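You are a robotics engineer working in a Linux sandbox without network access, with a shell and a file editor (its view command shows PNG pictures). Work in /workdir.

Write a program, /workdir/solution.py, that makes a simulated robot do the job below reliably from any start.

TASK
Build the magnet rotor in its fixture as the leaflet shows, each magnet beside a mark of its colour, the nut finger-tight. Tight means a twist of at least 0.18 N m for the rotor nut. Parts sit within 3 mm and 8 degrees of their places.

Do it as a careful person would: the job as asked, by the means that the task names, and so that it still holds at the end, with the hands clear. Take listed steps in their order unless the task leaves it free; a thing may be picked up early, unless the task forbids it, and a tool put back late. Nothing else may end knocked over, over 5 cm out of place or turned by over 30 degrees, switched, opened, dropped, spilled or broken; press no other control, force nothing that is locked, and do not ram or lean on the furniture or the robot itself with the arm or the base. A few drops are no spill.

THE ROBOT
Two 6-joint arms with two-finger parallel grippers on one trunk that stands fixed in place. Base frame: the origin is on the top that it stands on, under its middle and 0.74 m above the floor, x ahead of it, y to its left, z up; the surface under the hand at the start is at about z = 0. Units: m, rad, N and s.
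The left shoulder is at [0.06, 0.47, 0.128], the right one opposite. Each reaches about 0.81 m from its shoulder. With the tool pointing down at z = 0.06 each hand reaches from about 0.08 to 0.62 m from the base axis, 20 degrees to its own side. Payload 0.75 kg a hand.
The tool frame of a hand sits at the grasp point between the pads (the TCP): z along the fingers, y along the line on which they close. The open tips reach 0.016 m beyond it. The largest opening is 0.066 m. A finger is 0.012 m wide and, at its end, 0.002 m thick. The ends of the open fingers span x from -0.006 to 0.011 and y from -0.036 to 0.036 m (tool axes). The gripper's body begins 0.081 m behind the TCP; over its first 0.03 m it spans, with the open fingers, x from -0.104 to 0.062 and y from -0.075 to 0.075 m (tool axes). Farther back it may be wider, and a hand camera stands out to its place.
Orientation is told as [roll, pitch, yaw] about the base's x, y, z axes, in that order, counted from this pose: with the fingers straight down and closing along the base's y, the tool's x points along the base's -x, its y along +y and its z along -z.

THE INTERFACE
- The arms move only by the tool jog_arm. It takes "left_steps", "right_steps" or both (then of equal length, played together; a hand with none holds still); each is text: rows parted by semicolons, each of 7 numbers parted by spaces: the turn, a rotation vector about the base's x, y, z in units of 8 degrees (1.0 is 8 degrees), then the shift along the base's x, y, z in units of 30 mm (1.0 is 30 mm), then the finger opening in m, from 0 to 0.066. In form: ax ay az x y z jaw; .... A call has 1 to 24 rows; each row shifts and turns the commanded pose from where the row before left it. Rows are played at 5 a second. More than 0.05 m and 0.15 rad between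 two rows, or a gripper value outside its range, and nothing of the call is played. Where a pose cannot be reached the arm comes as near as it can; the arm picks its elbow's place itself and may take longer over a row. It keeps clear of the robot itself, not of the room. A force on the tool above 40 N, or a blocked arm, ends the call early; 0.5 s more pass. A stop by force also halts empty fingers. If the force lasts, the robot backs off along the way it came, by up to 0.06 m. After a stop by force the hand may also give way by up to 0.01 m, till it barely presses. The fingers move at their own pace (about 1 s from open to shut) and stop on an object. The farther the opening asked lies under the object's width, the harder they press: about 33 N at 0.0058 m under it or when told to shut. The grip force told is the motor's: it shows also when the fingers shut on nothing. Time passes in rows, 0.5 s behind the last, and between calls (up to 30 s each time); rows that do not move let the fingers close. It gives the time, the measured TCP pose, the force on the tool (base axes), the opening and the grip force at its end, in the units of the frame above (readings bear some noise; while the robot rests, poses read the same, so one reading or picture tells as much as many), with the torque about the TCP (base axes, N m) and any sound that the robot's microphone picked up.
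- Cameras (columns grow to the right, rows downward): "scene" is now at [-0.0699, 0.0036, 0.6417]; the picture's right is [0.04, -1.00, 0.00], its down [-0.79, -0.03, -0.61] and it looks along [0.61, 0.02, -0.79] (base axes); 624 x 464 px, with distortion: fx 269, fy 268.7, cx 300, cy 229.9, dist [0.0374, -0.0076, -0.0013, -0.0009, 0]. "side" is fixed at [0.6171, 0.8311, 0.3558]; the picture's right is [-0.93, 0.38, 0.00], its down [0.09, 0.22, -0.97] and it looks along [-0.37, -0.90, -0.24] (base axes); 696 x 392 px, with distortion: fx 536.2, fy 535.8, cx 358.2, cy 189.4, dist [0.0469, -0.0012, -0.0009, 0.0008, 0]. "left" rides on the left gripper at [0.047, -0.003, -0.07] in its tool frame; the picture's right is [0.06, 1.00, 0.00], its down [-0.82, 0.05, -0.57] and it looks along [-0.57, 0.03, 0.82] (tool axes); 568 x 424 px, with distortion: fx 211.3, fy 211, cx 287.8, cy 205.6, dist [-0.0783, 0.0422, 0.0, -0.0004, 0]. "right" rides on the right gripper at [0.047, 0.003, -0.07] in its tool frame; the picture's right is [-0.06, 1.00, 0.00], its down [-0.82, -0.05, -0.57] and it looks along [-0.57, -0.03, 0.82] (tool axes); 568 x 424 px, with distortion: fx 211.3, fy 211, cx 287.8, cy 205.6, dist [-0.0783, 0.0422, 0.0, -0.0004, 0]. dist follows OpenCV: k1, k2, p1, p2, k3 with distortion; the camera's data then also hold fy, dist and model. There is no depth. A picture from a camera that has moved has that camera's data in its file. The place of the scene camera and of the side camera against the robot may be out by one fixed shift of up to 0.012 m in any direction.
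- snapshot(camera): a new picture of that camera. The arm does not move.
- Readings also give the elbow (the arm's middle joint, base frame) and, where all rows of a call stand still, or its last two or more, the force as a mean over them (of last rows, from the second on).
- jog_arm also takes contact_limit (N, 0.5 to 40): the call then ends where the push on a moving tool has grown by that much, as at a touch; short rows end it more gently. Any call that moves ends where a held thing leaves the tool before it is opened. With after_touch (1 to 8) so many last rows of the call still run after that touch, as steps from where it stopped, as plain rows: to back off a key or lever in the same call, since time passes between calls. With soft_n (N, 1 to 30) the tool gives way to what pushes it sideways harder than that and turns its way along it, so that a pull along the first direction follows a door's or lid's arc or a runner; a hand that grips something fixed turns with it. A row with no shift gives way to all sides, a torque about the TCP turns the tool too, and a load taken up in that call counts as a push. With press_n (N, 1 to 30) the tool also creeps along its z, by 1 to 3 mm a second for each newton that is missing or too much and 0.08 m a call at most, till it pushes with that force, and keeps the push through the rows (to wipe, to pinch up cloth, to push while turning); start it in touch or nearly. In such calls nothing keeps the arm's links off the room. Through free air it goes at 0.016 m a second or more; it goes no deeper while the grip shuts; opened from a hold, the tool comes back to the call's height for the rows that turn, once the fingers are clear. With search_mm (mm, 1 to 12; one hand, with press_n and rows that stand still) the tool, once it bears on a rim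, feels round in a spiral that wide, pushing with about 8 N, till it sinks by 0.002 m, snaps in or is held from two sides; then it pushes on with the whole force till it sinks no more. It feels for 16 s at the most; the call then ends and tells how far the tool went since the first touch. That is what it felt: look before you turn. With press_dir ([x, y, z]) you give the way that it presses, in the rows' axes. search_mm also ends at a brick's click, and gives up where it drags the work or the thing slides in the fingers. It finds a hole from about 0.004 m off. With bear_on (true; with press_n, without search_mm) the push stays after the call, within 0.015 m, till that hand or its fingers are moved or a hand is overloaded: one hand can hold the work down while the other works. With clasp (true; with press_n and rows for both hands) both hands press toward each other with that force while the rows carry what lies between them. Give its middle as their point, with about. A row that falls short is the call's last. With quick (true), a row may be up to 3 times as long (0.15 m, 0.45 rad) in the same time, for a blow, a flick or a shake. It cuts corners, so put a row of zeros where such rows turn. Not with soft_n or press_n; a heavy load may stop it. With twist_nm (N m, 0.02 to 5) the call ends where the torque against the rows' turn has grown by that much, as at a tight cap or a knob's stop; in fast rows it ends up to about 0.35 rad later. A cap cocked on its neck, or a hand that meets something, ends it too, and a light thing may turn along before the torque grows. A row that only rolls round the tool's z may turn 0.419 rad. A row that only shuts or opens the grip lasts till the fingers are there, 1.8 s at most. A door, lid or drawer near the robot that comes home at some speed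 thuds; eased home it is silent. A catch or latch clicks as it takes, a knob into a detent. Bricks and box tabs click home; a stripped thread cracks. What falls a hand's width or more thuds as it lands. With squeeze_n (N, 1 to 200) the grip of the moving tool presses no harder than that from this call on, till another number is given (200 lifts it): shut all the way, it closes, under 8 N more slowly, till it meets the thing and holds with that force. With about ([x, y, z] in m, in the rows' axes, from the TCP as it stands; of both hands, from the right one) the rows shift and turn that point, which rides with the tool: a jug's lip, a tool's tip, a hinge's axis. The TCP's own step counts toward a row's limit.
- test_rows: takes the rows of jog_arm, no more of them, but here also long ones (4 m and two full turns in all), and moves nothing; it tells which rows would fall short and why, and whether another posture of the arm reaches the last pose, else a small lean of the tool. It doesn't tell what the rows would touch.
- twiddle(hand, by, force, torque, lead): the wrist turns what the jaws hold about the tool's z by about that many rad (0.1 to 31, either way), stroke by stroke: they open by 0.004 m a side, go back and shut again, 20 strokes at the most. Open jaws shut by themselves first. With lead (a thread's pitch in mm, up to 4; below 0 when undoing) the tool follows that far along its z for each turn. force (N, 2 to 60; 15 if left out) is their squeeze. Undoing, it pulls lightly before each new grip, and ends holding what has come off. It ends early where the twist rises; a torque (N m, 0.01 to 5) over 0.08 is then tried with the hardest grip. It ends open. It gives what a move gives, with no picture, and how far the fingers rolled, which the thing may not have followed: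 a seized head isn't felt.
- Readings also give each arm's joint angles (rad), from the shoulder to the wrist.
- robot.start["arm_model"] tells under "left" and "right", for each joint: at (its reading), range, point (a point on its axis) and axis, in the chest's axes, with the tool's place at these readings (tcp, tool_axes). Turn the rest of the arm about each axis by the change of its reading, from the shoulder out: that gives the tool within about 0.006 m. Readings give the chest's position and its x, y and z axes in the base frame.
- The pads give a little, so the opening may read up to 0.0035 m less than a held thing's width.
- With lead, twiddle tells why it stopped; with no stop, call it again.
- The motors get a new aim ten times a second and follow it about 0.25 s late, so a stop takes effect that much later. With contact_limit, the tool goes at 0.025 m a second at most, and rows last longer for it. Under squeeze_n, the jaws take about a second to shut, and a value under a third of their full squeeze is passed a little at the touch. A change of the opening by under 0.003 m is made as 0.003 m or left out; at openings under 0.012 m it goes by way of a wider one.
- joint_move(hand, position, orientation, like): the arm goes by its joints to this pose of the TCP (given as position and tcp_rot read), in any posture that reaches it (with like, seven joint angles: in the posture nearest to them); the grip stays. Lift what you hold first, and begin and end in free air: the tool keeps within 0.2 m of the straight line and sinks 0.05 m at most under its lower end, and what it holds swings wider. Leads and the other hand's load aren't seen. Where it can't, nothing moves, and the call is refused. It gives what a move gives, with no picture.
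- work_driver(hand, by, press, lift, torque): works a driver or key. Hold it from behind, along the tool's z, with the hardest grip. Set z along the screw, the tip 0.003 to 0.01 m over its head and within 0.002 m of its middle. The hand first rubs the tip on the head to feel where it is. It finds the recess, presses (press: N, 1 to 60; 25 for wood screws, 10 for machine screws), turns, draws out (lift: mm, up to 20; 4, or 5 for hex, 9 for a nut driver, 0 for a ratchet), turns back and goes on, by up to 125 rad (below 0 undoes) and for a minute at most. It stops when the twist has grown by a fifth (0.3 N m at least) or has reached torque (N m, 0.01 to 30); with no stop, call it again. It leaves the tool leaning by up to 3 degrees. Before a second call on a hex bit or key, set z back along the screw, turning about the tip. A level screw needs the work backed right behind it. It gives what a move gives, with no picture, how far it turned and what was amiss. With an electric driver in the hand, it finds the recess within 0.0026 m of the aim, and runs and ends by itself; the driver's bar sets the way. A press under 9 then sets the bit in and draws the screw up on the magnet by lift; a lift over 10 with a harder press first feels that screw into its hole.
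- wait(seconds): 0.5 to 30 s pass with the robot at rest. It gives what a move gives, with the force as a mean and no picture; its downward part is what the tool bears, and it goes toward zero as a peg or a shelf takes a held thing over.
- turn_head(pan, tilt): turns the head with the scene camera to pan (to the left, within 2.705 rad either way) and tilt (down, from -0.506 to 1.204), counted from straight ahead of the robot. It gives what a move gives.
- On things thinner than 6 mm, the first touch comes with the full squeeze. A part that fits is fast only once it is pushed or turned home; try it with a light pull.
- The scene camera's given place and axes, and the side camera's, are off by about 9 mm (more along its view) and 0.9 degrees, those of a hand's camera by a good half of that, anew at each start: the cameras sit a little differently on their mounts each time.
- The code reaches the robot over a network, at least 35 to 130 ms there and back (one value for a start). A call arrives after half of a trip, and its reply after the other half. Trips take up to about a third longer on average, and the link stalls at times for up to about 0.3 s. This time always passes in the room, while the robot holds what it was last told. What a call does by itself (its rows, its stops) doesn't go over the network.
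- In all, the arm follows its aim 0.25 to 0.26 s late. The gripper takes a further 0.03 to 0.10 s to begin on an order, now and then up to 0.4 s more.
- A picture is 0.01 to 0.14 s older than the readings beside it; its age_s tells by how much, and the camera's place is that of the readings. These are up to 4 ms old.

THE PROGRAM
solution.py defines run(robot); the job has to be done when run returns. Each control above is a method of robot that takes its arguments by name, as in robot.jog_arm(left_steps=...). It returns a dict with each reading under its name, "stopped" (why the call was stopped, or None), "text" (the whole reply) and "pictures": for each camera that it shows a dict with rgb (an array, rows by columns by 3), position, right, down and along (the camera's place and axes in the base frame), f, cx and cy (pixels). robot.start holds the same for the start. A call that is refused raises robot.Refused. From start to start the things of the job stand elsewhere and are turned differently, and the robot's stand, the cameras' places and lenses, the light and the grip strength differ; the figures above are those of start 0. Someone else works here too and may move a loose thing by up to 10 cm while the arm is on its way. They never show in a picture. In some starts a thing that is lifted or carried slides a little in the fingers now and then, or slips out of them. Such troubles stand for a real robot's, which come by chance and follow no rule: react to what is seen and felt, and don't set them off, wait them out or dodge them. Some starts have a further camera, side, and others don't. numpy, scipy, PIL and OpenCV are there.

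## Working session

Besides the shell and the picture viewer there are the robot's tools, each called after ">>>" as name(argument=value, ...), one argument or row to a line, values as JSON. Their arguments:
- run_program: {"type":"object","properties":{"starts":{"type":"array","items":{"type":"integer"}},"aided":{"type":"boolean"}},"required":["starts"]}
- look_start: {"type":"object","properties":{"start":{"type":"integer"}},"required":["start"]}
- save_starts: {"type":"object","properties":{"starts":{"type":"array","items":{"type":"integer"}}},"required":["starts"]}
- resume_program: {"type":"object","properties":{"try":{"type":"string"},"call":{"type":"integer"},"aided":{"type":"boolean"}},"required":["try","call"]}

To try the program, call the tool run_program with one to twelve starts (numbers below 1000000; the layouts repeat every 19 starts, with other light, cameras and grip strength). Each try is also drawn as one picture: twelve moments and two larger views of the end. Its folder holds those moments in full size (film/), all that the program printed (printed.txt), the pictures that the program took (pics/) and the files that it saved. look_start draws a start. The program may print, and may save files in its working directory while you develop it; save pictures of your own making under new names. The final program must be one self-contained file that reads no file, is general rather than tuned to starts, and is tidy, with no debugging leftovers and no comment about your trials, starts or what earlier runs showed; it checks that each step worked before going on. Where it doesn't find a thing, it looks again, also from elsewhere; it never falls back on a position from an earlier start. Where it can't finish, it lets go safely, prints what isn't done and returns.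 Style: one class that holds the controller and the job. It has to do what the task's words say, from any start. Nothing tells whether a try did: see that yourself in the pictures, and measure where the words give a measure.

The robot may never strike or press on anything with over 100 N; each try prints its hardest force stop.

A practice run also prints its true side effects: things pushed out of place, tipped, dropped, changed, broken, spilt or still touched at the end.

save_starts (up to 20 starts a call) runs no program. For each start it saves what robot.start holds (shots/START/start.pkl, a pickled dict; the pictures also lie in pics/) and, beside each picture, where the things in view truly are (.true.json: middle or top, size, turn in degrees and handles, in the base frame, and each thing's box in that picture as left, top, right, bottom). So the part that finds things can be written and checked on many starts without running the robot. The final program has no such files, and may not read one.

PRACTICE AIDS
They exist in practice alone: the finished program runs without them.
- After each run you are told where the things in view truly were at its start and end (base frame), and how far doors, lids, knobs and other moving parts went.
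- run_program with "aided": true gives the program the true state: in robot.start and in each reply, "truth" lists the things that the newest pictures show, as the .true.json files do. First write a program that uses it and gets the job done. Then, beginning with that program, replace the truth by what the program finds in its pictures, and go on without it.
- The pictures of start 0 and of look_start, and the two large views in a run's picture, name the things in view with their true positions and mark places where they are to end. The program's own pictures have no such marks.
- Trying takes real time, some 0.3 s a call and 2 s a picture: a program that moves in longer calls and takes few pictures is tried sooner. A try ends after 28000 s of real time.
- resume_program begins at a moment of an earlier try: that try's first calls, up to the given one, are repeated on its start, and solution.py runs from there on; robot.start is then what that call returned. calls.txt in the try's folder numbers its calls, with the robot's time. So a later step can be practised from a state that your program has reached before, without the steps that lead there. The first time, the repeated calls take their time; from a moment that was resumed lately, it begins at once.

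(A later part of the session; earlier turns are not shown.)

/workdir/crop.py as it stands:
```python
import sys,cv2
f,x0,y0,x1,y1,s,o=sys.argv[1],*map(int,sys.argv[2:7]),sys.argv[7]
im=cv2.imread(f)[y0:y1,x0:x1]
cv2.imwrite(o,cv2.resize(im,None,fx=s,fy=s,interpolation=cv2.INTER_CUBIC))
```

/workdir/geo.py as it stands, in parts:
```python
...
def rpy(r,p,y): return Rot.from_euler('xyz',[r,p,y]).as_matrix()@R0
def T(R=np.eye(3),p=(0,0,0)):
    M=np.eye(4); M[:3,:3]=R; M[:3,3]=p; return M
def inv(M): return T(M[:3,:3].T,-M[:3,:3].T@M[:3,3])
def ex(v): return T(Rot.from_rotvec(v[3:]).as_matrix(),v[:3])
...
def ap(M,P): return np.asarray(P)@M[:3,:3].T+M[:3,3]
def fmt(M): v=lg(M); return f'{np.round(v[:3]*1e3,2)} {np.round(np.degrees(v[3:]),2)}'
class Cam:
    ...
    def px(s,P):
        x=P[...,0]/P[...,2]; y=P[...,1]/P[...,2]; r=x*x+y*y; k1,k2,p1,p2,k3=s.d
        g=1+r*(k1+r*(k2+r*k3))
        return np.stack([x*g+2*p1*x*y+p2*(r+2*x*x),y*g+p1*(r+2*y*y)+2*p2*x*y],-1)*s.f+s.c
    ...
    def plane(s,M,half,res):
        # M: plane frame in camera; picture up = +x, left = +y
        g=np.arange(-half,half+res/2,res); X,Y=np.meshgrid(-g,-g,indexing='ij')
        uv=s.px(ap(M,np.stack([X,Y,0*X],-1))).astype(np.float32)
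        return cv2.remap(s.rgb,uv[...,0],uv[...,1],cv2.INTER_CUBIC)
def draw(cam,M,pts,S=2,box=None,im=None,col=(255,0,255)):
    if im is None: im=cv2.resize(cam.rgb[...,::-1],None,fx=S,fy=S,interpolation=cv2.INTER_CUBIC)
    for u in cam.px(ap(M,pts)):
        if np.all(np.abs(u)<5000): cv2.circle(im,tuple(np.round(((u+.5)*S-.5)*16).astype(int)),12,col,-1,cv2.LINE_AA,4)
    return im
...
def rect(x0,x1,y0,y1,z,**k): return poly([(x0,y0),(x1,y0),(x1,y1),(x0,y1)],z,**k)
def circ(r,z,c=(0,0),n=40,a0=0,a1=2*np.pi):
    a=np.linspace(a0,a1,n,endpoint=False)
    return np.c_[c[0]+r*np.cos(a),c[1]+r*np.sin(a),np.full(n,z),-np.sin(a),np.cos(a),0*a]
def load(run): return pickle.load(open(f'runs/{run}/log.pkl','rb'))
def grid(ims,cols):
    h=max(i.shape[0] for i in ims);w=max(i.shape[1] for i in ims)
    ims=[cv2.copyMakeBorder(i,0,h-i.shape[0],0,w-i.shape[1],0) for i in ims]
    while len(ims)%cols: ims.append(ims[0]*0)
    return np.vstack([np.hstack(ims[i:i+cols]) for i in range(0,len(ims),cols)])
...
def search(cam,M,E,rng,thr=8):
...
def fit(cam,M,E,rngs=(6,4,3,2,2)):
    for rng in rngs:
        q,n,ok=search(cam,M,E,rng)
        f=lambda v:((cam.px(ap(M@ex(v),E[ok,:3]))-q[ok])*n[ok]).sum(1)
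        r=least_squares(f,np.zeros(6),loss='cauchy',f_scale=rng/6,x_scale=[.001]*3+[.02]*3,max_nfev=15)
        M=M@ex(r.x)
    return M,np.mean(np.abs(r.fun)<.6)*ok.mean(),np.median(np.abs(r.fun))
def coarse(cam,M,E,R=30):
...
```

View /workdir/v/a.png

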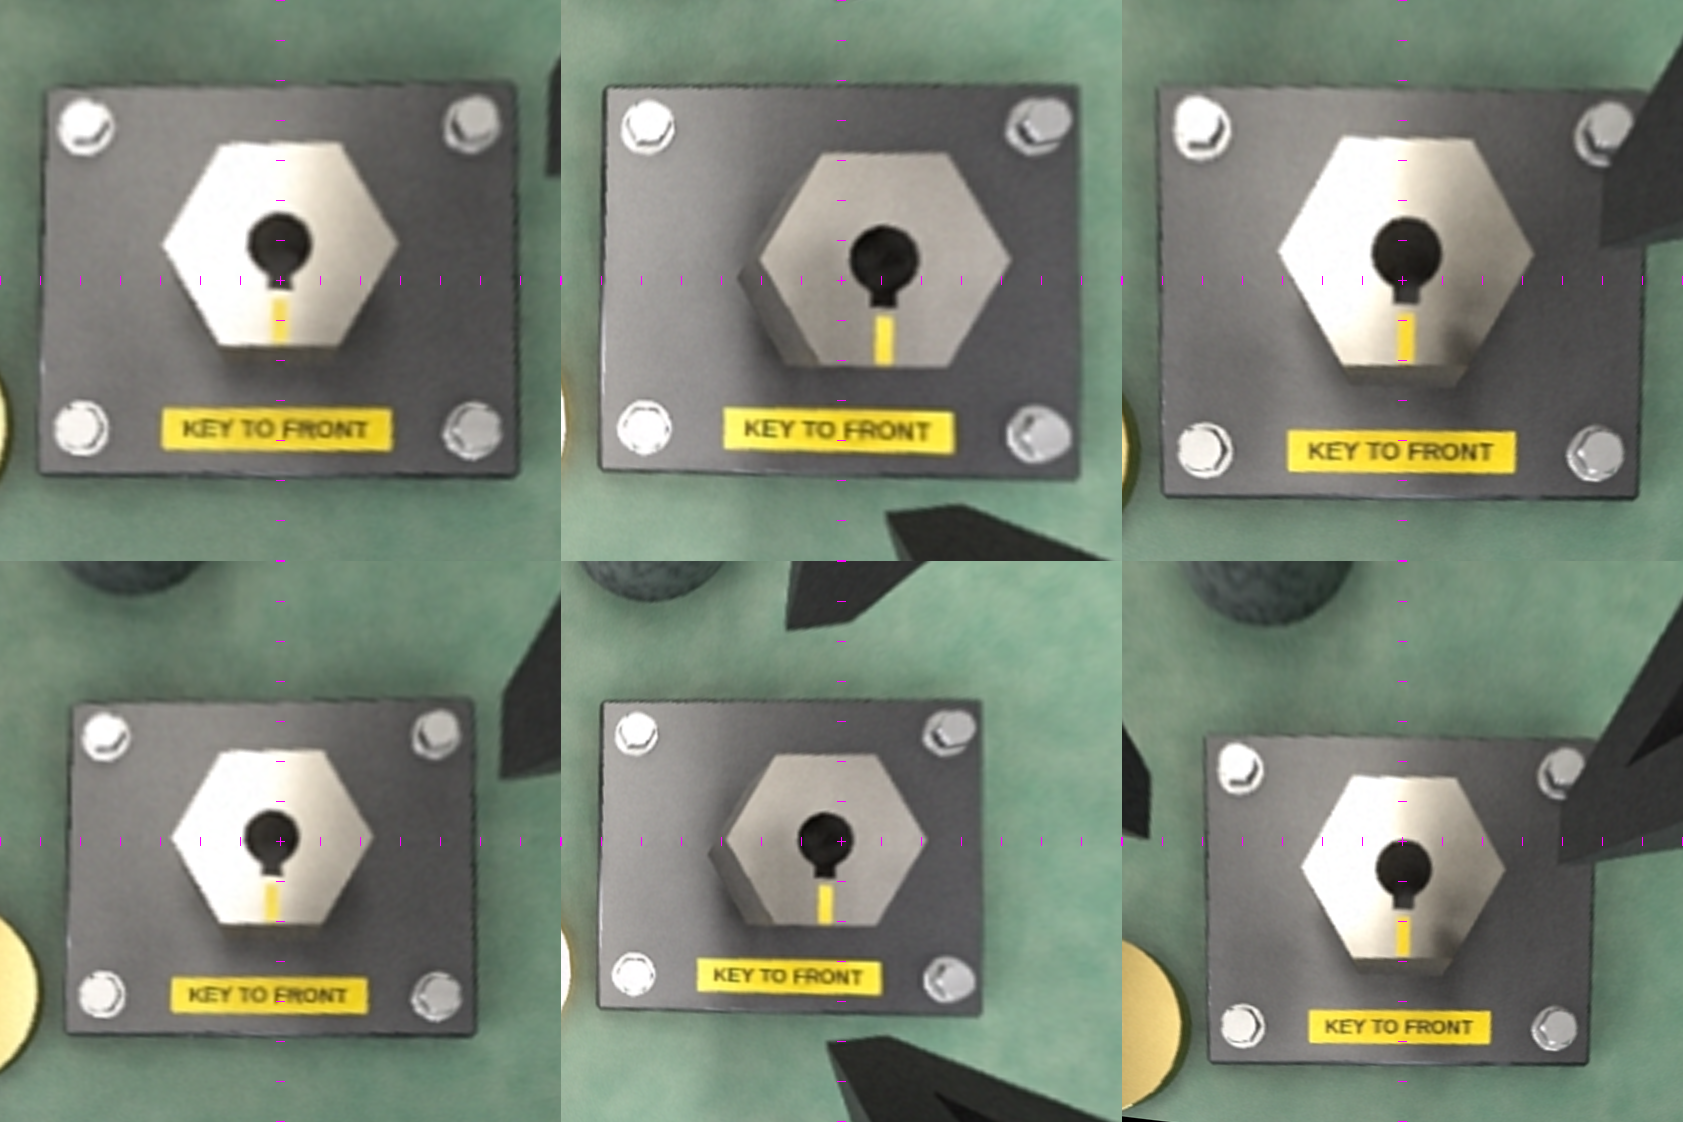

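```bash
cd /workdir; cat >> geo.py <<'E'
def bundle(views,model,par,free,rngs=(3,2,2,1.5)):
    # views: list of [cam,M]; model(par,eye)->E
    for rng in rngs:
        obs=[]
        for v in views:
            eye=inv(v[1])[:3,3]; E=model(par,eye); obs.append((eye,*search(v[0],v[1],E,rng)))
        def f(x):
            p=dict(par); p.update({k:par[k]+x[i] for i,k in enumerate(free)}); out=[]
            for j,((c,M),(eye,q,n,ok)) in enumerate(zip(views,obs)):
                E=model(p,eye); out.append(((c.px(ap(M@ex(x[len(free)+6*j:][:6]),E[ok,:3]))-q[ok])*n[ok]).sum(1))
            return np.concatenate(out)
        from scipy.sparse import lil_matrix
        N=[o[3].sum() for o in obs]; Sp=lil_matrix((sum(N),len(free)+6*len(views)),dtype=int); Sp[:,:len(free)]=1; k=0
        for j,n in enumerate(N): Sp[k:k+n,len(free)+6*j:len(free)+6*j+6]=1; k+=n
        from scipy.optimize._numdiff import approx_derivative, group_columns
        G=group_columns(Sp); x=np.zeros(Sp.shape[1])
        for it in range(5):
            r=f(x); J=approx_derivative(f,x,method='2-point',abs_step=1e-6,sparsity=(Sp,G)).toarray()
            w=1/(1+(r/(rng/6))**2); x-=np.linalg.solve(J.T@(J*w[:,None])+1e-3*np.eye(len(x)),J.T@(w*r))
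        for i,k in enumerate(free): par[k]+=x[i]
        for j,v in enumerate(views): v[1]=v[1]@ex(x[len(free)+6*j:][:6])
    print('med',np.median(np.abs(r)).round(3),{k:round(float(par[k])*1e3,2) for k in par})
def seg(a,b,n,trim=.08):
    a=np.array(a,float);b=np.array(b,float); s=np.linspace(trim,1-trim,n)[:,None]
    return np.c_[a+s*(b-a),np.tile((b-a)/np.linalg.norm(b-a),(n,1))]
def box(x0,x1,y0,y1,z,nx,ny,trim=.15):
    return np.r_[seg((x0,y0,z),(x1,y0,z),nx,trim),seg((x1,y0,z),(x1,y1,z),ny,trim),seg((x1,y1,z),(x0,y1,z),nx,trim),seg((x0,y1,z),(x0,y0,z),ny,trim)]
def rotz(E,a):
    R=Rot.from_euler('z',a).as_matrix(); return np.c_[E[:,:3]@R.T,E[:,3:6]@R.T]
def fixmodel(p,eye):
    out=[]
    for k in range(4):
        a=k*np.pi/2; d,w=(p['D'],p['W']) if k%2==0 else (p['W'],p['D'])
        z=p['z0'] if eye[0]*np.cos(a)+eye[1]*np.sin(a)>d else p['zt']
        out.append(rotz(seg((d,-w,z),(d,w,z),20),a))
    out.append(box(p['lx0'],p['lx1'],-p['ly'],p['ly'],p['zl'],3,16))
    for k in range(6): out.append(rotz(seg((p['af'],-.0125,p['h']),(p['af'],.0125,p['h']),8,.12),k*np.pi/3))
    out.append(circ(p['r'],p['h'],n=16,a0=-2.3,a1=2.5))
    out.append(seg((p['kx'],-.0015,p['h']),(p['kx'],.0015,p['h']),2))
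    out+= [seg((-.008,s*p['kw'],p['h']),(-.0088,s*p['kw'],p['h']),2) for s in (-1,1)]
    return np.concatenate(out)
E
cat > b1.py <<'E'
from geo import *
par=dict(D=.05,W=.06,z0=0,zt=.008,zl=.008,lx0=-.0435,lx1=-.0325,ly=.029,af=.0217,h=.04,r=.0068,kx=-.0097,kw=.0026)
views=[];meta=[]
for run in ('005_start11','005_start30'):
    for i,(tag,h,o,rd) in enumerate(load(run)):
        if tag=='tray': continue
        c=Cam(o['pictures'][h]); M=inv(c.T)@T(p=(.25,-.05,0))
        best=None
        for dz in (-.006,.004):
          for yaw in (-.04,.04):
            M1=M@ex([0,0,dz,0,0,yaw]);E=fixmodel(par,inv(M)[:3,3]); M1=coarse(c,M1,E,36); M1,q,m=fit(c,M1,E,(8,6,4,3,2))
            if best is None or q>best[1]: best=(M1,q)
        print(run,i,h,round(best[1],2),end='; ')
        if best[1]>.55: views.append([c,best[0]]); meta.append((run,i,tag,h,rd))
print()
bundle(views,fixmodel,par,['D','z0','zt','lx0','lx1','ly','af','h','r','kx','kw'])
pickle.dump((meta,[(v[0].T,v[1]) for v in views],par),open('b1.pkl','wb'))
for m,v in zip(meta,views): print(m[0][-2:],m[1],m[2],m[3][0],np.round(m[4][m[3]+'_tcp_rot'][2],1),fmt(v[0].T@v[1]))
E
time python3 b1.py
```

```text
005_start11 0 right 0.84; 005_start11 1 right 0.69; 005_start11 2 right 0.71; 005_start11 3 right 0.85; 005_start11 4 right 0.73; 005_start11 5 right 0.77; 005_start11 6 right 0.9; 005_start11 7 right 0.87; 005_start11 8 right 0.81; 005_start11 9 right 0.82; 005_start11 10 right 0.87; 005_start11 11 right 0.71; 005_start11 12 right 0.81; 005_start11 13 right 0.77; 005_start11 14 right 0.86; 005_start11 15 right 0.89; 005_start11 16 right 0.83; 005_start11 17 right 0.82; 005_start11 18 right 0.81; 005_start11 19 right 0.85; 005_start11 20 right 0.83; 005_start11 21 right 0.86; 005_start11 22 right 0.84; 005_start11 23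 right 0.85; 005_start11 24 right 0.84; 005_start11 25 right 0.84; 005_start11 26 right 0.84; 005_start11 27 right 0.84; 005_start11 28 right 0.84; 005_start11 29 right 0.82; 005_start11 30 right 0.79; 005_start11 31 right 0.72; 005_start11 32 right 0.66; 005_start11 33 right 0.63; 005_start11 38 left 0.79; 005_start11 39 left 0.84; 005_start11 40 left 0.91; 005_start11 41 left 0.89; 005_start11 42 left 0.83; 005_start11 43 left 0.79; 005_start11 44 left 0.83; 005_start11 45 left 0.85; 005_start11 46 left 0.93; 005_start30 0 right 0.85; 005_start30 1 right 0.68; 005_start30 2 right 0.75; 005_start30 3 right 0.71; 005_start30 4 right 0.72; 005_start30 5 right 0.89; 005_start30 6 right 0.84; 005_start30 7 right 0.76; 005_start30 8 right 0.77; 005_start30 9 right 0.83; 005_start30 10 right 0.87; 005_start30 11 right 0.8; 005_start30 12 right 0.86; 005_start30 13 right 0.87; 005_start30 14 right 0.91; 005_start30 15 right 0.8; 005_start30 16 right 0.76; 005_start30 17 right 0.77; 005_start30 18 right 0.73; 005_start30 19 right 0.77; 005_start30 20 right 0.78; 005_start30 21 right 0.72; 005_start30 22 right 0.76; 005_start30 23 right 0.77; 005_start30 24 right 0.76; 005_start30 25 right 0.76; 005_start30 26 right 0.75; 005_start30 27 right 0.76; 005_start30 28 right 0.74; 005_start30 29 right 0.76; 005_start30 30 right 0.71; 005_start30 31 right 0.68; 005_start30 32 right 0.63; 005_start30 33 right 0.57; 005_start30 38 left 0.84; 005_start30 39 left 0.81; 005_start30 40 left 0.92; 005_start30 41 left 0.79; 005_start30 42 left 0.77; 005_start30 43 left 0.83; 005_start30 44 left 0.8; 005_start30 45 left 0.77; 005_start30 46 left 0.77; 
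med 0.108 {'D': 50.25, 'W': 60.0, 'z0': 0.13, 'zt': 7.51, 'zl': 8.0, 'lx0': -43.3, 'lx1': -32.94, 'ly': 28.51, 'af': 22.38, 'h': 37.27, 'r': 7.05, 'kx': -10.15, 'kw': 2.65}
11 0 fix r -0.0 [266.06 -70.28  -4.11] [-4.24  0.54  2.25]
11 1 fix r 0.0 [267.58 -66.6   -3.46] [-4.05  0.38  2.2 ]
11 2 fix r 0.7 [270.   -64.87  -2.95] [-3.64 -0.23  2.27]
11 3 fix r 1.4 [269.35 -62.07  -3.65] [-3.22  0.52  2.28]
11 4 fix r 2.1 [267.95 -57.75  -4.86] [-1.33  0.68  2.49]
11 5 fix r 2.8 [265.2  -58.02  -4.84] [-1.73  1.51  2.22]
11 6 fix r 2.1 [269.8  -59.09  -3.14] [-1.5   0.62  2.16]
11 7 fix r 1.4 [269.46 -62.17  -2.68] [-2.37 -0.18  2.33]
11 8 fix r 0.7 [268.72 -65.71  -4.68] [-2.1   0.51  2.19]
11 9 fix r 0.0 [266.2  -68.53  -2.82] [-4.11  0.84  2.25]
11 10 fix r -0.7 [262.3  -67.31  -3.39] [-3.81  1.55  2.38]
11 11 fix r -1.4 [261.67 -65.1   -3.92] [-3.66  1.92  1.93]
11 12 fix r -1.8 [261.19 -63.09  -4.02] [-3.35  1.94  2.06]
11 13 fix r -1.4 [260.01 -64.25  -5.38] [-3.47  1.86  2.36]
11 14 fix r -0.7 [261.73 -66.48  -5.24] [-3.82  1.29  2.56]
11 15 fix r -0.0 [266.38 -68.54  -3.53] [-4.11  0.49  2.28]
11 16 hys r 0.0 [265.95 -67.15  -3.24] [-3.96  0.75  2.22]
11 17 hys r 0.0 [265.93 -67.19  -3.2 ] [-3.94  0.72  2.21]
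11 18 hys r 0.0 [265.84 -65.8   -2.97] [-3.82  0.75  2.31]
11 19 hys r 0.0 [265.95 -66.26  -2.89] [-3.83  0.75  2.32]
11 20 hys r 0.0 [265.9  -66.76  -3.29] [-3.93  0.68  2.3 ]
11 21 hys r 0.0 [265.99 -66.48  -2.92] [-3.86  0.74  2.32]
11 22 hys r 0.0 [265.78 -66.83  -3.09] [-3.94  0.77  2.22]
11 23 hys r 0.0 [265.75 -66.72  -3.18] [-3.94  0.73  2.31]
11 24 hys r 0.0 [265.88 -66.34  -2.76] [-3.87  0.71  2.3 ]
11 25 hys r 0.0 [265.69 -66.16  -2.93] [-3.86  0.81  2.33]
11 26 hys r 0.0 [265.87 -66.71  -3.11] [-3.96  0.73  2.27]
11 27 hys r 0.0 [265.97 -66.59  -3.28] [-3.93  0.7   2.35]
11 28 hys r -0.0 [265.73 -66.86  -3.29] [-3.92  0.72  2.31]
11 29 jaw r -0.0 [265.77 -66.86  -3.29] [-3.91  0.72  2.34]
11 30 jaw r -0.0 [265.73 -66.89  -3.31] [-3.91  0.74  2.3 ]
11 31 jaw r -0.0 [265.7  -66.88  -3.34] [-3.91  0.75  2.26]
11 32 jaw r -0.0 [265.75 -66.96  -3.34] [-3.92  0.8   2.26]
11 33 jaw r -0.0 [265.72 -66.96  -3.34] [-3.93  0.74  2.27]
11 38 fix l 0.0 [264.76 -57.84  -4.51] [-2.18 -0.27  1.7 ]
11 39 fix l 0.0 [264.47 -56.29  -5.01] [-1.9  -0.29  1.66]
11 40 fix l -0.7 [262.56 -61.6   -4.96] [-1.98  0.35  1.76]
11 41 fix l -1.4 [259.57 -59.9   -2.8 ] [-1.09 -0.    1.73]
11 42 fix l -2.1 [254.81 -61.65  -5.  ] [-1.61  0.86  1.78]
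11 43 fix l -1.4 [259.39 -63.16  -5.08] [-1.95  0.48  1.63]
11 44 fix l -0.0 [264.32 -57.27  -4.84] [-1.88 -0.06  1.69]
11 45 fix l 0.7 [262.73 -51.91  -3.42] [-1.29 -0.34  1.61]
11 46 fix l 1.4 [258.9  -50.36  -4.07] [-1.23  0.24  1.41]
30 0 fix r -0.0 [257.93 -57.95   0.36] [-3.01  1.08  1.76]
30 1 fix r 0.0 [259.39 -56.12   1.01] [-2.74  0.74  1.93]
30 2 fix r 0.7 [256.53 -61.57   0.87] [-2.91  0.93  2.01]
30 3 fix r 1.4 [256.93 -67.48   0.3 ] [-1.98  1.73  2.35]
30 4 fix r 2.1 [262.71 -70.45  -0.81] [-2.14  1.47  2.1 ]
30 5 fix r 2.8 [269.11 -71.41   1.1 ] [-3.2   1.5   1.89]
30 6 fix r 2.1 [263.9  -72.14   1.63] [-3.63  1.37  1.77]
30 7 fix r 1.4 [256.9  -67.24   0.36] [-1.73  1.74  2.06]
30 8 fix r 0.7 [254.93 -61.86  -0.81] [-1.47  1.48  2.01]
30 9 fix r 0.0 [258.29 -56.65   1.34] [-2.82  1.01  1.83]
30 10 fix r -0.7 [263.71 -53.23   0.89] [-2.57  1.04  1.88]
30 11 fix r -1.4 [271.06 -55.09   1.51] [-2.93  0.55  1.77]
30 12 fix r -1.8 [274.26 -57.9    1.54] [-2.77  0.69  1.83]
30 13 fix r -1.4 [270.49 -55.22   0.45] [-3.01  0.56  1.81]
30 14 fix r -0.7 [263.02 -53.19   0.72] [-2.76  0.74  2.02]
30 15 fix r -0.0 [258.28 -56.93   0.79] [-2.94  0.88  1.88]
30 16 hys r 0.0 [258.32 -55.97   1.18] [-2.71  1.16  1.97]
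30 17 hys r 0.0 [258.01 -55.89   1.21] [-2.71  1.17  1.99]
30 18 hys r 0.0 [257.96 -55.15   1.26] [-2.55  1.24  1.96]
30 19 hys r 0.0 [257.86 -55.51   1.22] [-2.62  1.26  1.97]
30 20 hys r 0.0 [257.95 -55.51   1.35] [-2.61  1.08  1.99]
30 21 hys r 0.0 [258.02 -55.19   1.29] [-2.6   1.22  1.95]
30 22 hys r 0.0 [257.81 -55.82   1.18] [-2.69  1.1   1.98]
30 23 hys r 0.0 [257.92 -55.8    1.37] [-2.62  1.11  2.04]
30 24 hys r 0.0 [257.95 -55.65   1.56] [-2.56  1.12  2.  ]
30 25 hys r -0.0 [257.84 -55.63   1.38] [-2.64  1.17  1.99]
30 26 hys r -0.0 [258.02 -55.68   1.02] [-2.67  1.11  2.  ]
30 27 hys r 0.0 [257.9  -55.84   1.26] [-2.68  1.2   1.97]
30 28 hys r 0.0 [258.1  -55.6    1.14] [-2.66  1.16  1.96]
30 29 jaw r 0.0 [257.95 -55.52   1.17] [-2.63  1.2   1.99]
30 30 jaw r 0.0 [257.95 -55.52   1.34] [-2.64  1.19  2.  ]
30 31 jaw r 0.0 [257.97 -55.57   1.21] [-2.63  1.24  1.97]
30 32 jaw r 0.0 [258.03 -55.61   1.2 ] [-2.65  1.23  1.94]
30 33 jaw r 0.0 [258.03 -55.55   1.37] [-2.67  1.14  1.96]
30 38 fix l -0.0 [ 2.594e+02 -6.033e+01  2.000e-02] [-2.19 -0.57  1.24]
30 39 fix l 0.0 [ 2.5956e+02 -5.9470e+01 -5.0000e-02] [-1.94 -0.61  1.25]
30 40 fix l -0.7 [ 2.5723e+02 -5.9160e+01 -2.2000e-01] [-2.16  0.01  1.43]
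30 41 fix l -1.4 [256.17 -55.04   0.88] [-1.86  0.22  1.53]
30 42 fix l -2.1 [255.76 -54.73  -0.96] [-1.82  1.31  1.3 ]
30 43 fix l -1.4 [255.64 -57.27  -0.52] [-2.21  0.56  1.28]
30 44 fix l -0.0 [ 2.5946e+02 -5.9920e+01  9.0000e-02] [-1.82 -0.37  1.3 ]
30 45 fix l 0.7 [ 2.6039e+02 -5.7940e+01 -1.0000e-02] [-1.2  -0.49  1.24]
30 46 fix l 1.4 [260.57 -55.12  -0.5 ] [0.11 0.37 1.67]
real	0m48.276s
user	0m49.803s
sys	0m2.016s
```

```bash
cd /workdir
cat > b2.py <<'E'
from geo import *
def coremodel(p,eye):
    out=[circ(p['R'],p['h'],n=48)]
    for k in range(6):
        out.append(rotz(box(p['s0'],p['s1'],-p['sw'],p['sw'],p['h'],3,7),k*np.pi/3))
        out.append(rotz(box(p['m0'],p['m1'],-p['mw'],p['mw'],p['h'],2,3,.25),k*np.pi/3))
    out.append(circ(p['r'],p['h'],n=16,a0=-2.3,a1=2.5))
    out.append(seg((p['kx'],-.0015,p['h']),(p['kx'],.0015,p['h']),2))
    out+= [seg((-.008,s*p['kw'],p['h']),(-.0088,s*p['kw'],p['h']),2) for s in (-1,1)]
    return np.concatenate(out)
if __name__=='__main__':
  par=dict(R=.029,h=.04,s0=.0185,s1=.024,sw=.0095,m0=.012,m1=.0165,mw=.0047,r=.0075,kx=-.0105,kw=.0026)
  meta,ps,fp=pickle.load(open('b1.pkl','rb')); views=[]; FM=[]
  Ls={r:load(r) for r in ('005_start11','005_start30')}
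  for m,(Tc,M) in zip(meta,ps):
    if m[1] not in (3,4,6,7,10,11,12,13,14,40,41,43,45,46): continue
    c=Cam(Ls[m[0]][m[1]][2]['pictures'][m[3]])
    Mc=M@ex([.126,.043,0,0,0,np.radians(120-90+180)])
    E=coremodel(par,None); u=c.px(ap(Mc,E[:,:3]))
    if u.min()<0 or u[:,0].max()>568 or u[:,1].max()>200: continue
    Mc=coarse(c,Mc,E,8); Mc,q,_=fit(c,Mc,E,(3,2,2)); 
    if q>.6: views.append([c,Mc]); FM.append(M)
  for i in (2,3):
    tag,h,o,rd=load('004_start3')[i]; c=Cam(o['pictures'][h]); Mc=inv(c.T)@ex([.345,.145,0,0,0,np.radians(-2+90)])
    Mc=coarse(c,Mc,E,36); Mc,q,_=fit(c,Mc,E,(6,4,3,2,2)); print(q); views.append([c,Mc])
  bundle(views,coremodel,par,['s0','s1','sw','m0','m1','mw','r','kx','kw'],(2,2,1.5,1.5))
  for v,M in zip(views,FM): print(fmt(inv(M)@v[1]@T(p=(0,0,.04))))
  # tray rectified
  ims=[]
  for r in Ls:
    for i in (34,35,36):
      tag,h,o,rd=Ls[r][i]; c=Cam(o['pictures'][h]); M=inv(c.T)@T(p=(.225,-.26,0))
      E=rect(-.05,.05,-.07,.07,.004); M=coarse(c,M,E,36); M,q,_=fit(c,M,E,(12,10,8,6,4,3,2)); print(q,fmt(c.T@M))
      im=c.plane(M@T(p=(0,0,.004)),.084,.0003)[...,::-1].copy()
      for k in np.arange(-8,9)*100/3+280: k=int(round(k)); cv2.line(im,(k,276),(k,284),(255,0,255)); cv2.line(im,(276,k),(284,k),(255,0,255))
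      ims.append(im)
  cv2.imwrite('v/a.png',grid(ims,3))
E
python3 b2.py
```

```text
0.588
0.512
med 0.092 {'R': 29.0, 'h': 40.0, 's0': 18.39, 's1': 23.58, 'sw': 9.1, 'm0': 12.56, 'm1': 16.81, 'mw': 4.54, 'r': 7.93, 'kx': -10.92, 'kw': 2.66}
[115.71  44.32  44.48] [   1.77    0.86 -150.2 ]
[115.97  43.45  44.12] [   1.89    0.81 -150.41]
[115.69  43.6   44.45] [   1.67    0.85 -150.3 ]
[116.28  42.51  43.16] [   1.43    0.49 -150.49]
[115.94  43.69  42.71] [   1.18    0.7  -150.28]
[115.88  43.56  43.83] [   1.66    0.48 -150.22]
0.8417721518987342 [ 230.03 -280.15  -14.03] [-2.96 -2.19  2.38]
0.7341772151898734 [ 230.25 -276.5   -10.79] [-2.58 -1.28  2.48]
0.6202531645569621 [ 232.2  -267.6    -9.45] [-3.73 -0.19  2.59]
0.8227848101265822 [ 221.57 -267.41   -9.27] [-1.53 -1.65  2.05]
0.7278481012658228 [ 221.97 -265.15   -6.  ] [-1.67 -0.93  2.19]
0.6075949367088608 [ 221.01 -266.77   -3.97] [-2.31  1.15  2.11]
```

View /workdir/v/a.png

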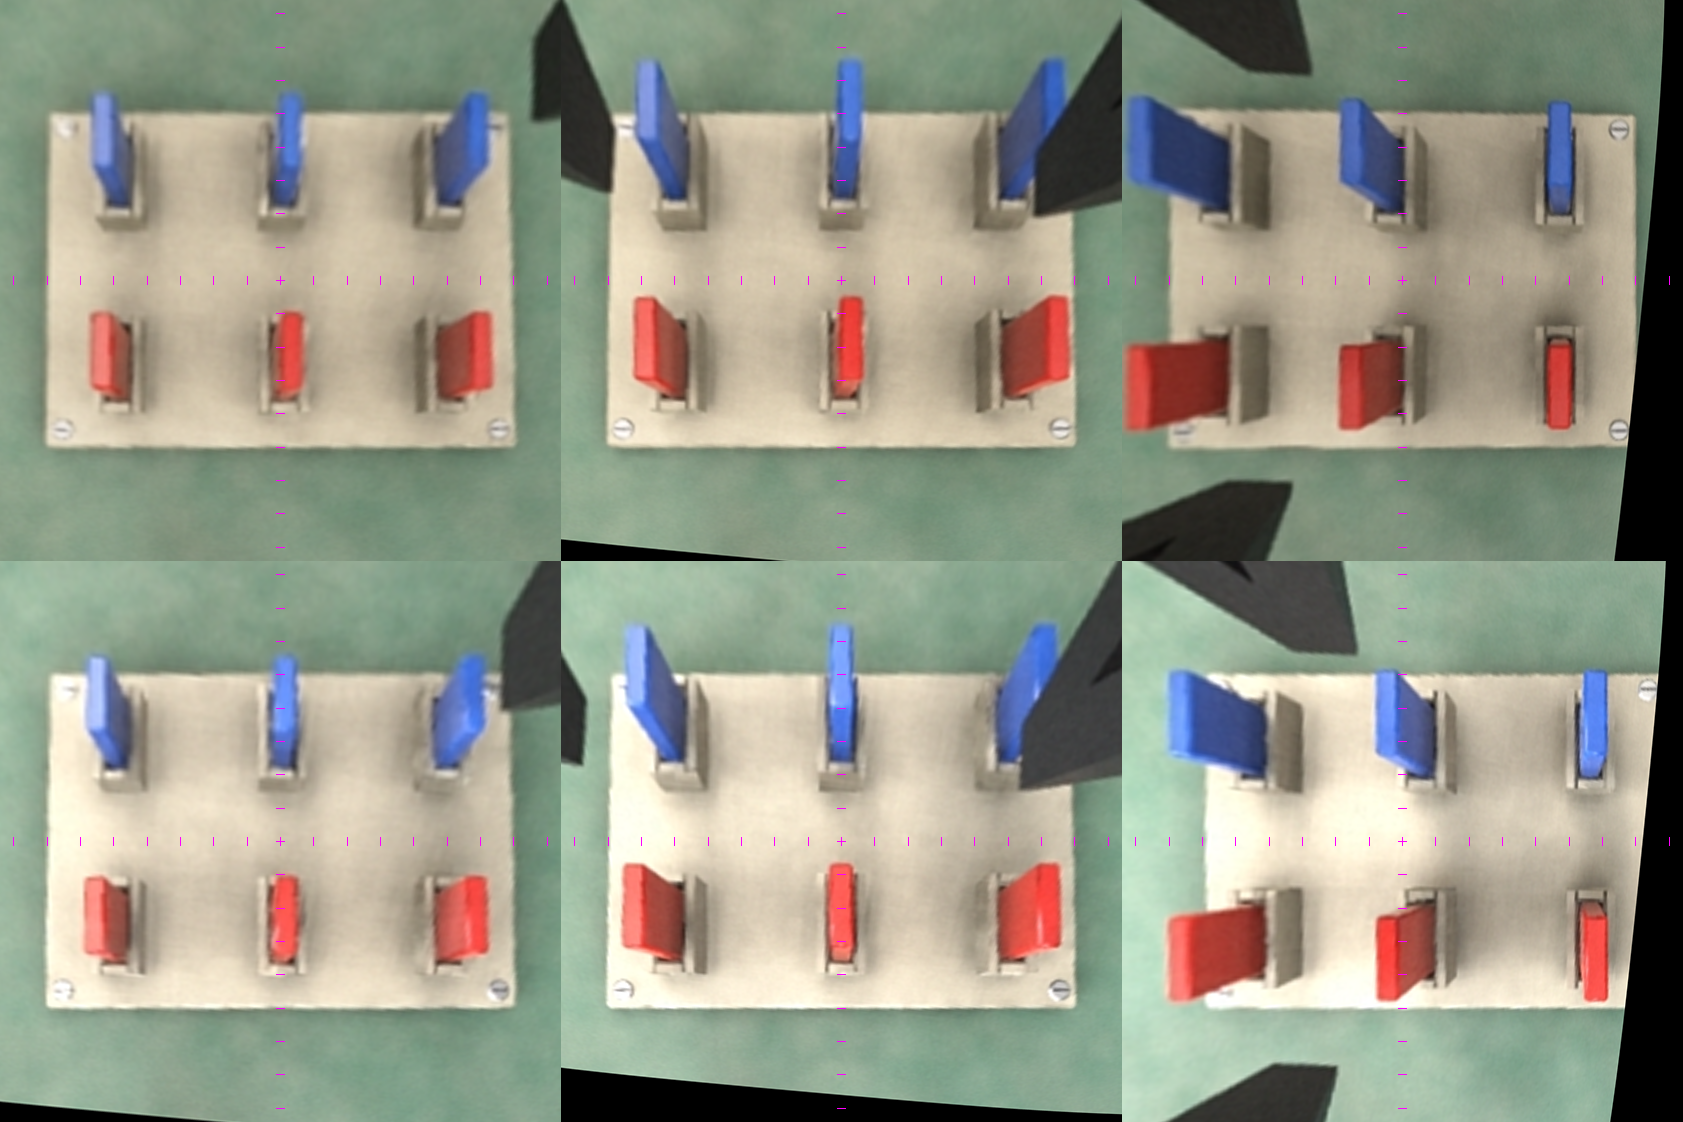

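```bash
cd /workdir; cat > b3.py <<'E'
from geo import *
from b2 import coremodel
from scipy.optimize._numdiff import approx_derivative
meta,ps,fp=pickle.load(open('b1.pkl','rb'))
cp=dict(R=.029,h=.04,s0=.0184,s1=.0236,sw=.0091,m0=.01256,m1=.0168,mw=.0045,r=.0079,kx=-.0109,kw=.00266)
EC=coremodel(cp,None)
for run in ('005_start11','005_start30'):
  L=load(run); obs=[]
  for m,(Tc,M) in zip(meta,ps):
    if m[0]!=run or m[3]!='right' or m[1]>16: continue
    c=Cam(L[m[1]][2]['pictures'][m[3]]); EF=fixmodel(fp,inv(M)[:3,3])
    q,n,ok=search(c,M,EF,1.5); o=[c,M,(EF[ok,:3],q[ok],n[ok])]
    Mc=M@ex([.116,.043,0,0,0,np.radians(-150)]); Mc=coarse(c,Mc,EC,8); Mc,qq,_=fit(c,Mc,EC,(3,2,2))
    print(m[1],round(qq,2),np.round(c.px(Mc[:3,3])),fmt(inv(M)@Mc@T(p=(0,0,.04))))
    if qq>.5: q,n,ok=search(c,Mc,EC,1.5); o.append((EC[ok,:3],q[ok],n[ok]))
    obs.append(o)
  c0=obs[0][0]; f0,cc0,d0=c0.f.copy(),c0.c.copy(),c0.d.copy()
  for mask in ([0,0,0,0,0],[1,0,0,0,0],[1,1,1,0,0],[1,1,1,1,1]):
    def f(x):
        out=[x[:5]*1e-3]; k=x[:5]*mask
        for j,o in enumerate(obs):
            c=o[0]; c.f=f0*(1+k[0]); c.c=cc0+k[1:3]*100; c.d=d0+[k[3],k[4],0,0,0]; M=o[1]@ex(x[10+6*j:][:6])
            P,q,n=o[2]; out.append(((c.px(ap(M,P))-q)*n).sum(1))
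            if len(o)>3:
                P,q,n=o[3]; out.append(((c.px(ap(M@ex([.116+x[5],.043+x[6],x[7],0,0,np.radians(-150)+x[8]]),P*[1+x[9],1+x[9],1]))-q)*n).sum(1))
        return np.concatenate(out)
    x=np.zeros(10+6*len(obs))
    for it in range(8):
        r=f(x); J=approx_derivative(f,x,method='2-point',abs_step=1e-6); w=1/(1+(r/.3)**2) if it>1 else 1/(1+(r/2)**2)
        x-=np.linalg.solve(J.T@(J*w[:,None])+1e-3*np.eye(len(x)),J.T@(w*r))
    print(mask,'cost',np.log1p((r/.3)**2).sum().round(1),'df',x[0].round(4),'dc',(x[1:3]*100).round(2),'dk',x[3:5].round(4),'core',(x[5:8]*1e3).round(2),'scale',x[9].round(4))
E
python3 b3.py
```

```text
0 0.91 [312. 210.] [115.48  42.89  42.99] [   0.91    1.28 -150.48]
1 0.88 [299. 240.] [115.69  43.37  41.95] [   0.91    0.84 -150.38]
2 0.86 [235. 239.] [116.02  42.87  40.88] [   0.44    0.75 -150.5 ]
3 0.12 [163. 187.] [115.51  42.58  43.51] [ 2.0200e+00  2.0000e-02 -1.5061e+02]
4 0.91 [117. 104.] [116.33  42.02  42.78] [   0.96   -1.35 -150.58]
5 0.1 [129. -25.] [116.92  43.12  43.96] [ 2.7800e+00 -3.0000e-02 -1.5022e+02]
6 0.91 [142. 104.] [116.27  42.8   42.31] [   1.15   -1.31 -150.4 ]
7 0.08 [175. 225.] [136.48  53.03  29.79] [   0.16   32.84 -138.02]
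8 0.87 [261. 217.] [116.34  42.75  41.24] [   1.11   -1.31 -150.37]
9 0.91 [316. 228.] [115.52  43.19  43.02] [   1.13    1.29 -150.38]
10 0.05 [392. 192.] [99.21 36.95 53.3 ] [   3.44   17.7  -149.57]
11 0.94 [423. 105.] [115.74  44.32  44.44] [   1.8     0.82 -150.21]
12 0.43 [439.  14.] [116.36  43.89  44.17] [   1.99    0.9  -150.24]
13 0.96 [434.  90.] [115.92  43.44  44.18] [   1.85    0.77 -150.41]
14 0.07 [428. 180.] [80.6  42.82 73.38] [  51.37   39.46 -115.06]
15 0.92 [317. 228.] [115.51  43.11  42.38] [   0.95    1.27 -150.17]
16 0.9 [319. 235.] [115.62  43.16  42.38] [   0.99    0.97 -150.35]
[0, 0, 0, 0, 0] cost 2636.2 df 0.0 dc [0. 0.] dk [0. 0.] core [ 2.85  0.77 -0.52] scale 0.0225
[1, 0, 0, 0, 0] cost 2590.0 df -0.0061 dc [0. 0.] dk [0. 0.] core [ 2.92  0.78 -0.57] scale 0.0221
[1, 1, 1, 0, 0] cost 2556.8 df -0.0123 dc [-0.16 -1.69] dk [0. 0.] core [ 2.58  0.67 -0.27] scale 0.0202
[1, 1, 1, 1, 1] cost 2459.2 df -0.0083 dc [-0.44 -3.03] dk [0.0065 0.0024] core [ 2.1   0.52 -0.09] scale 0.0135
0 0.92 [322. 207.] [115.24  43.03  43.15] [   1.01    0.94 -150.27]
1 0.91 [309. 238.] [115.54  43.15  41.68] [   0.72    0.45 -150.5 ]
2 0.91 [242. 232.] [116.45  42.84  40.82] [   0.81    0.71 -150.39]
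3 0.08 [154. 178.] [123.73  35.82  37.15] [  18.95   -2.96 -155.26]
4 0.87 [119.  89.] [116.34  42.41  42.54] [   1.13   -1.28 -150.44]
5 0.02 [118. -84.] [121.12  47.46  30.18] [  27.39   -9.71 -148.33]
6 0.94 [149.  90.] [116.31  42.52  43.13] [   1.44    0.48 -150.48]
7 0.11 [176. 204.] [125.14  48.65  32.94] [   4.95   -0.98 -148.59]
8 0.9 [269. 215.] [115.87  42.33  41.78] [   0.59   -1.59 -150.46]
9 0.92 [324. 226.] [115.4   43.11  42.43] [   0.77    0.82 -150.35]
10 0.14 [411. 199.] [123.84  42.61  35.41] [   9.32   -2.53 -149.11]
11 0.98 [443.  96.] [115.97  43.69  42.67] [   1.2     0.67 -150.29]
12 0.24 [470.  -8.] [115.62  43.71  43.8 ] [   1.67    0.65 -150.23]
13 0.97 [454.  84.] [115.74  43.52  43.21] [   1.36    0.83 -150.21]
14 0.08 [399. 196.] [120.34  38.16  44.61] [  -5.63   -1.72 -160.88]
15 0.91 [328. 225.] [115.43  43.01  42.44] [   0.67    1.05 -150.25]
16 0.92 [331. 234.] [115.31  42.84  42.42] [   0.93    0.7  -150.34]
[0, 0, 0, 0, 0] cost 2665.4 df 0.0 dc [0. 0.] dk [0. 0.] core [ 2.38  0.58 -0.43] scale 0.0197
[1, 0, 0, 0, 0] cost 2663.9 df -0.0013 dc [0. 0.] dk [0. 0.] core [ 2.51  0.62 -0.51] scale 0.0204
[1, 1, 1, 0, 0] cost 2595.0 df -0.01 dc [-0.3  -2.36] dk [0. 0.] core [ 2.29  0.58 -0.25] scale 0.0199
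[1, 1, 1, 1, 1] cost 2515.1 df -0.0041 dc [-0.39 -2.85] dk [0.0031 0.003 ] core [ 2.12  0.55 -0.28] scale 0.0158
```

```bash
cd /workdir; python3 - <<'E'
from geo import *
L=load('005_start11'); ims=[]
for i in (28,30,31,33):
    tag,h,o,rd=L[i]; c=Cam(o['pictures'][h]); w=rd[h+'_width']; print(w,rd[h+'_finger_force'])
    Tt=T(rpy(*rd[h+'_tcp_rot']),rd[h+'_position']); print(fmt(inv(Tt)@c.T))
    c.rgb=(255*(c.rgb/255)**.5).astype(np.uint8)
    pts=[(x,s*w/2,z) for s in(-1,1) for x in (-.006,.006) for z in (.016,0)]
    im=draw(c,inv(c.T)@Tt,np.array(pts),S=3)
    ims.append(im[330:1100,450:1300])
cv2.imwrite('v/a.png',grid(ims,2))
E
```

```text
0.066 0.0
[ 47.71   2.6  -70.81] [-26.88 -28.44  90.14]
0.035 0.0
[ 47.51   2.6  -70.81] [-26.89 -28.45  90.14]
0.0201 0.1
[ 47.51   2.6  -70.81] [-26.89 -28.45  90.14]
0.0 25.9
[ 47.51   2.5  -70.81] [-26.9  -28.45  90.15]
```

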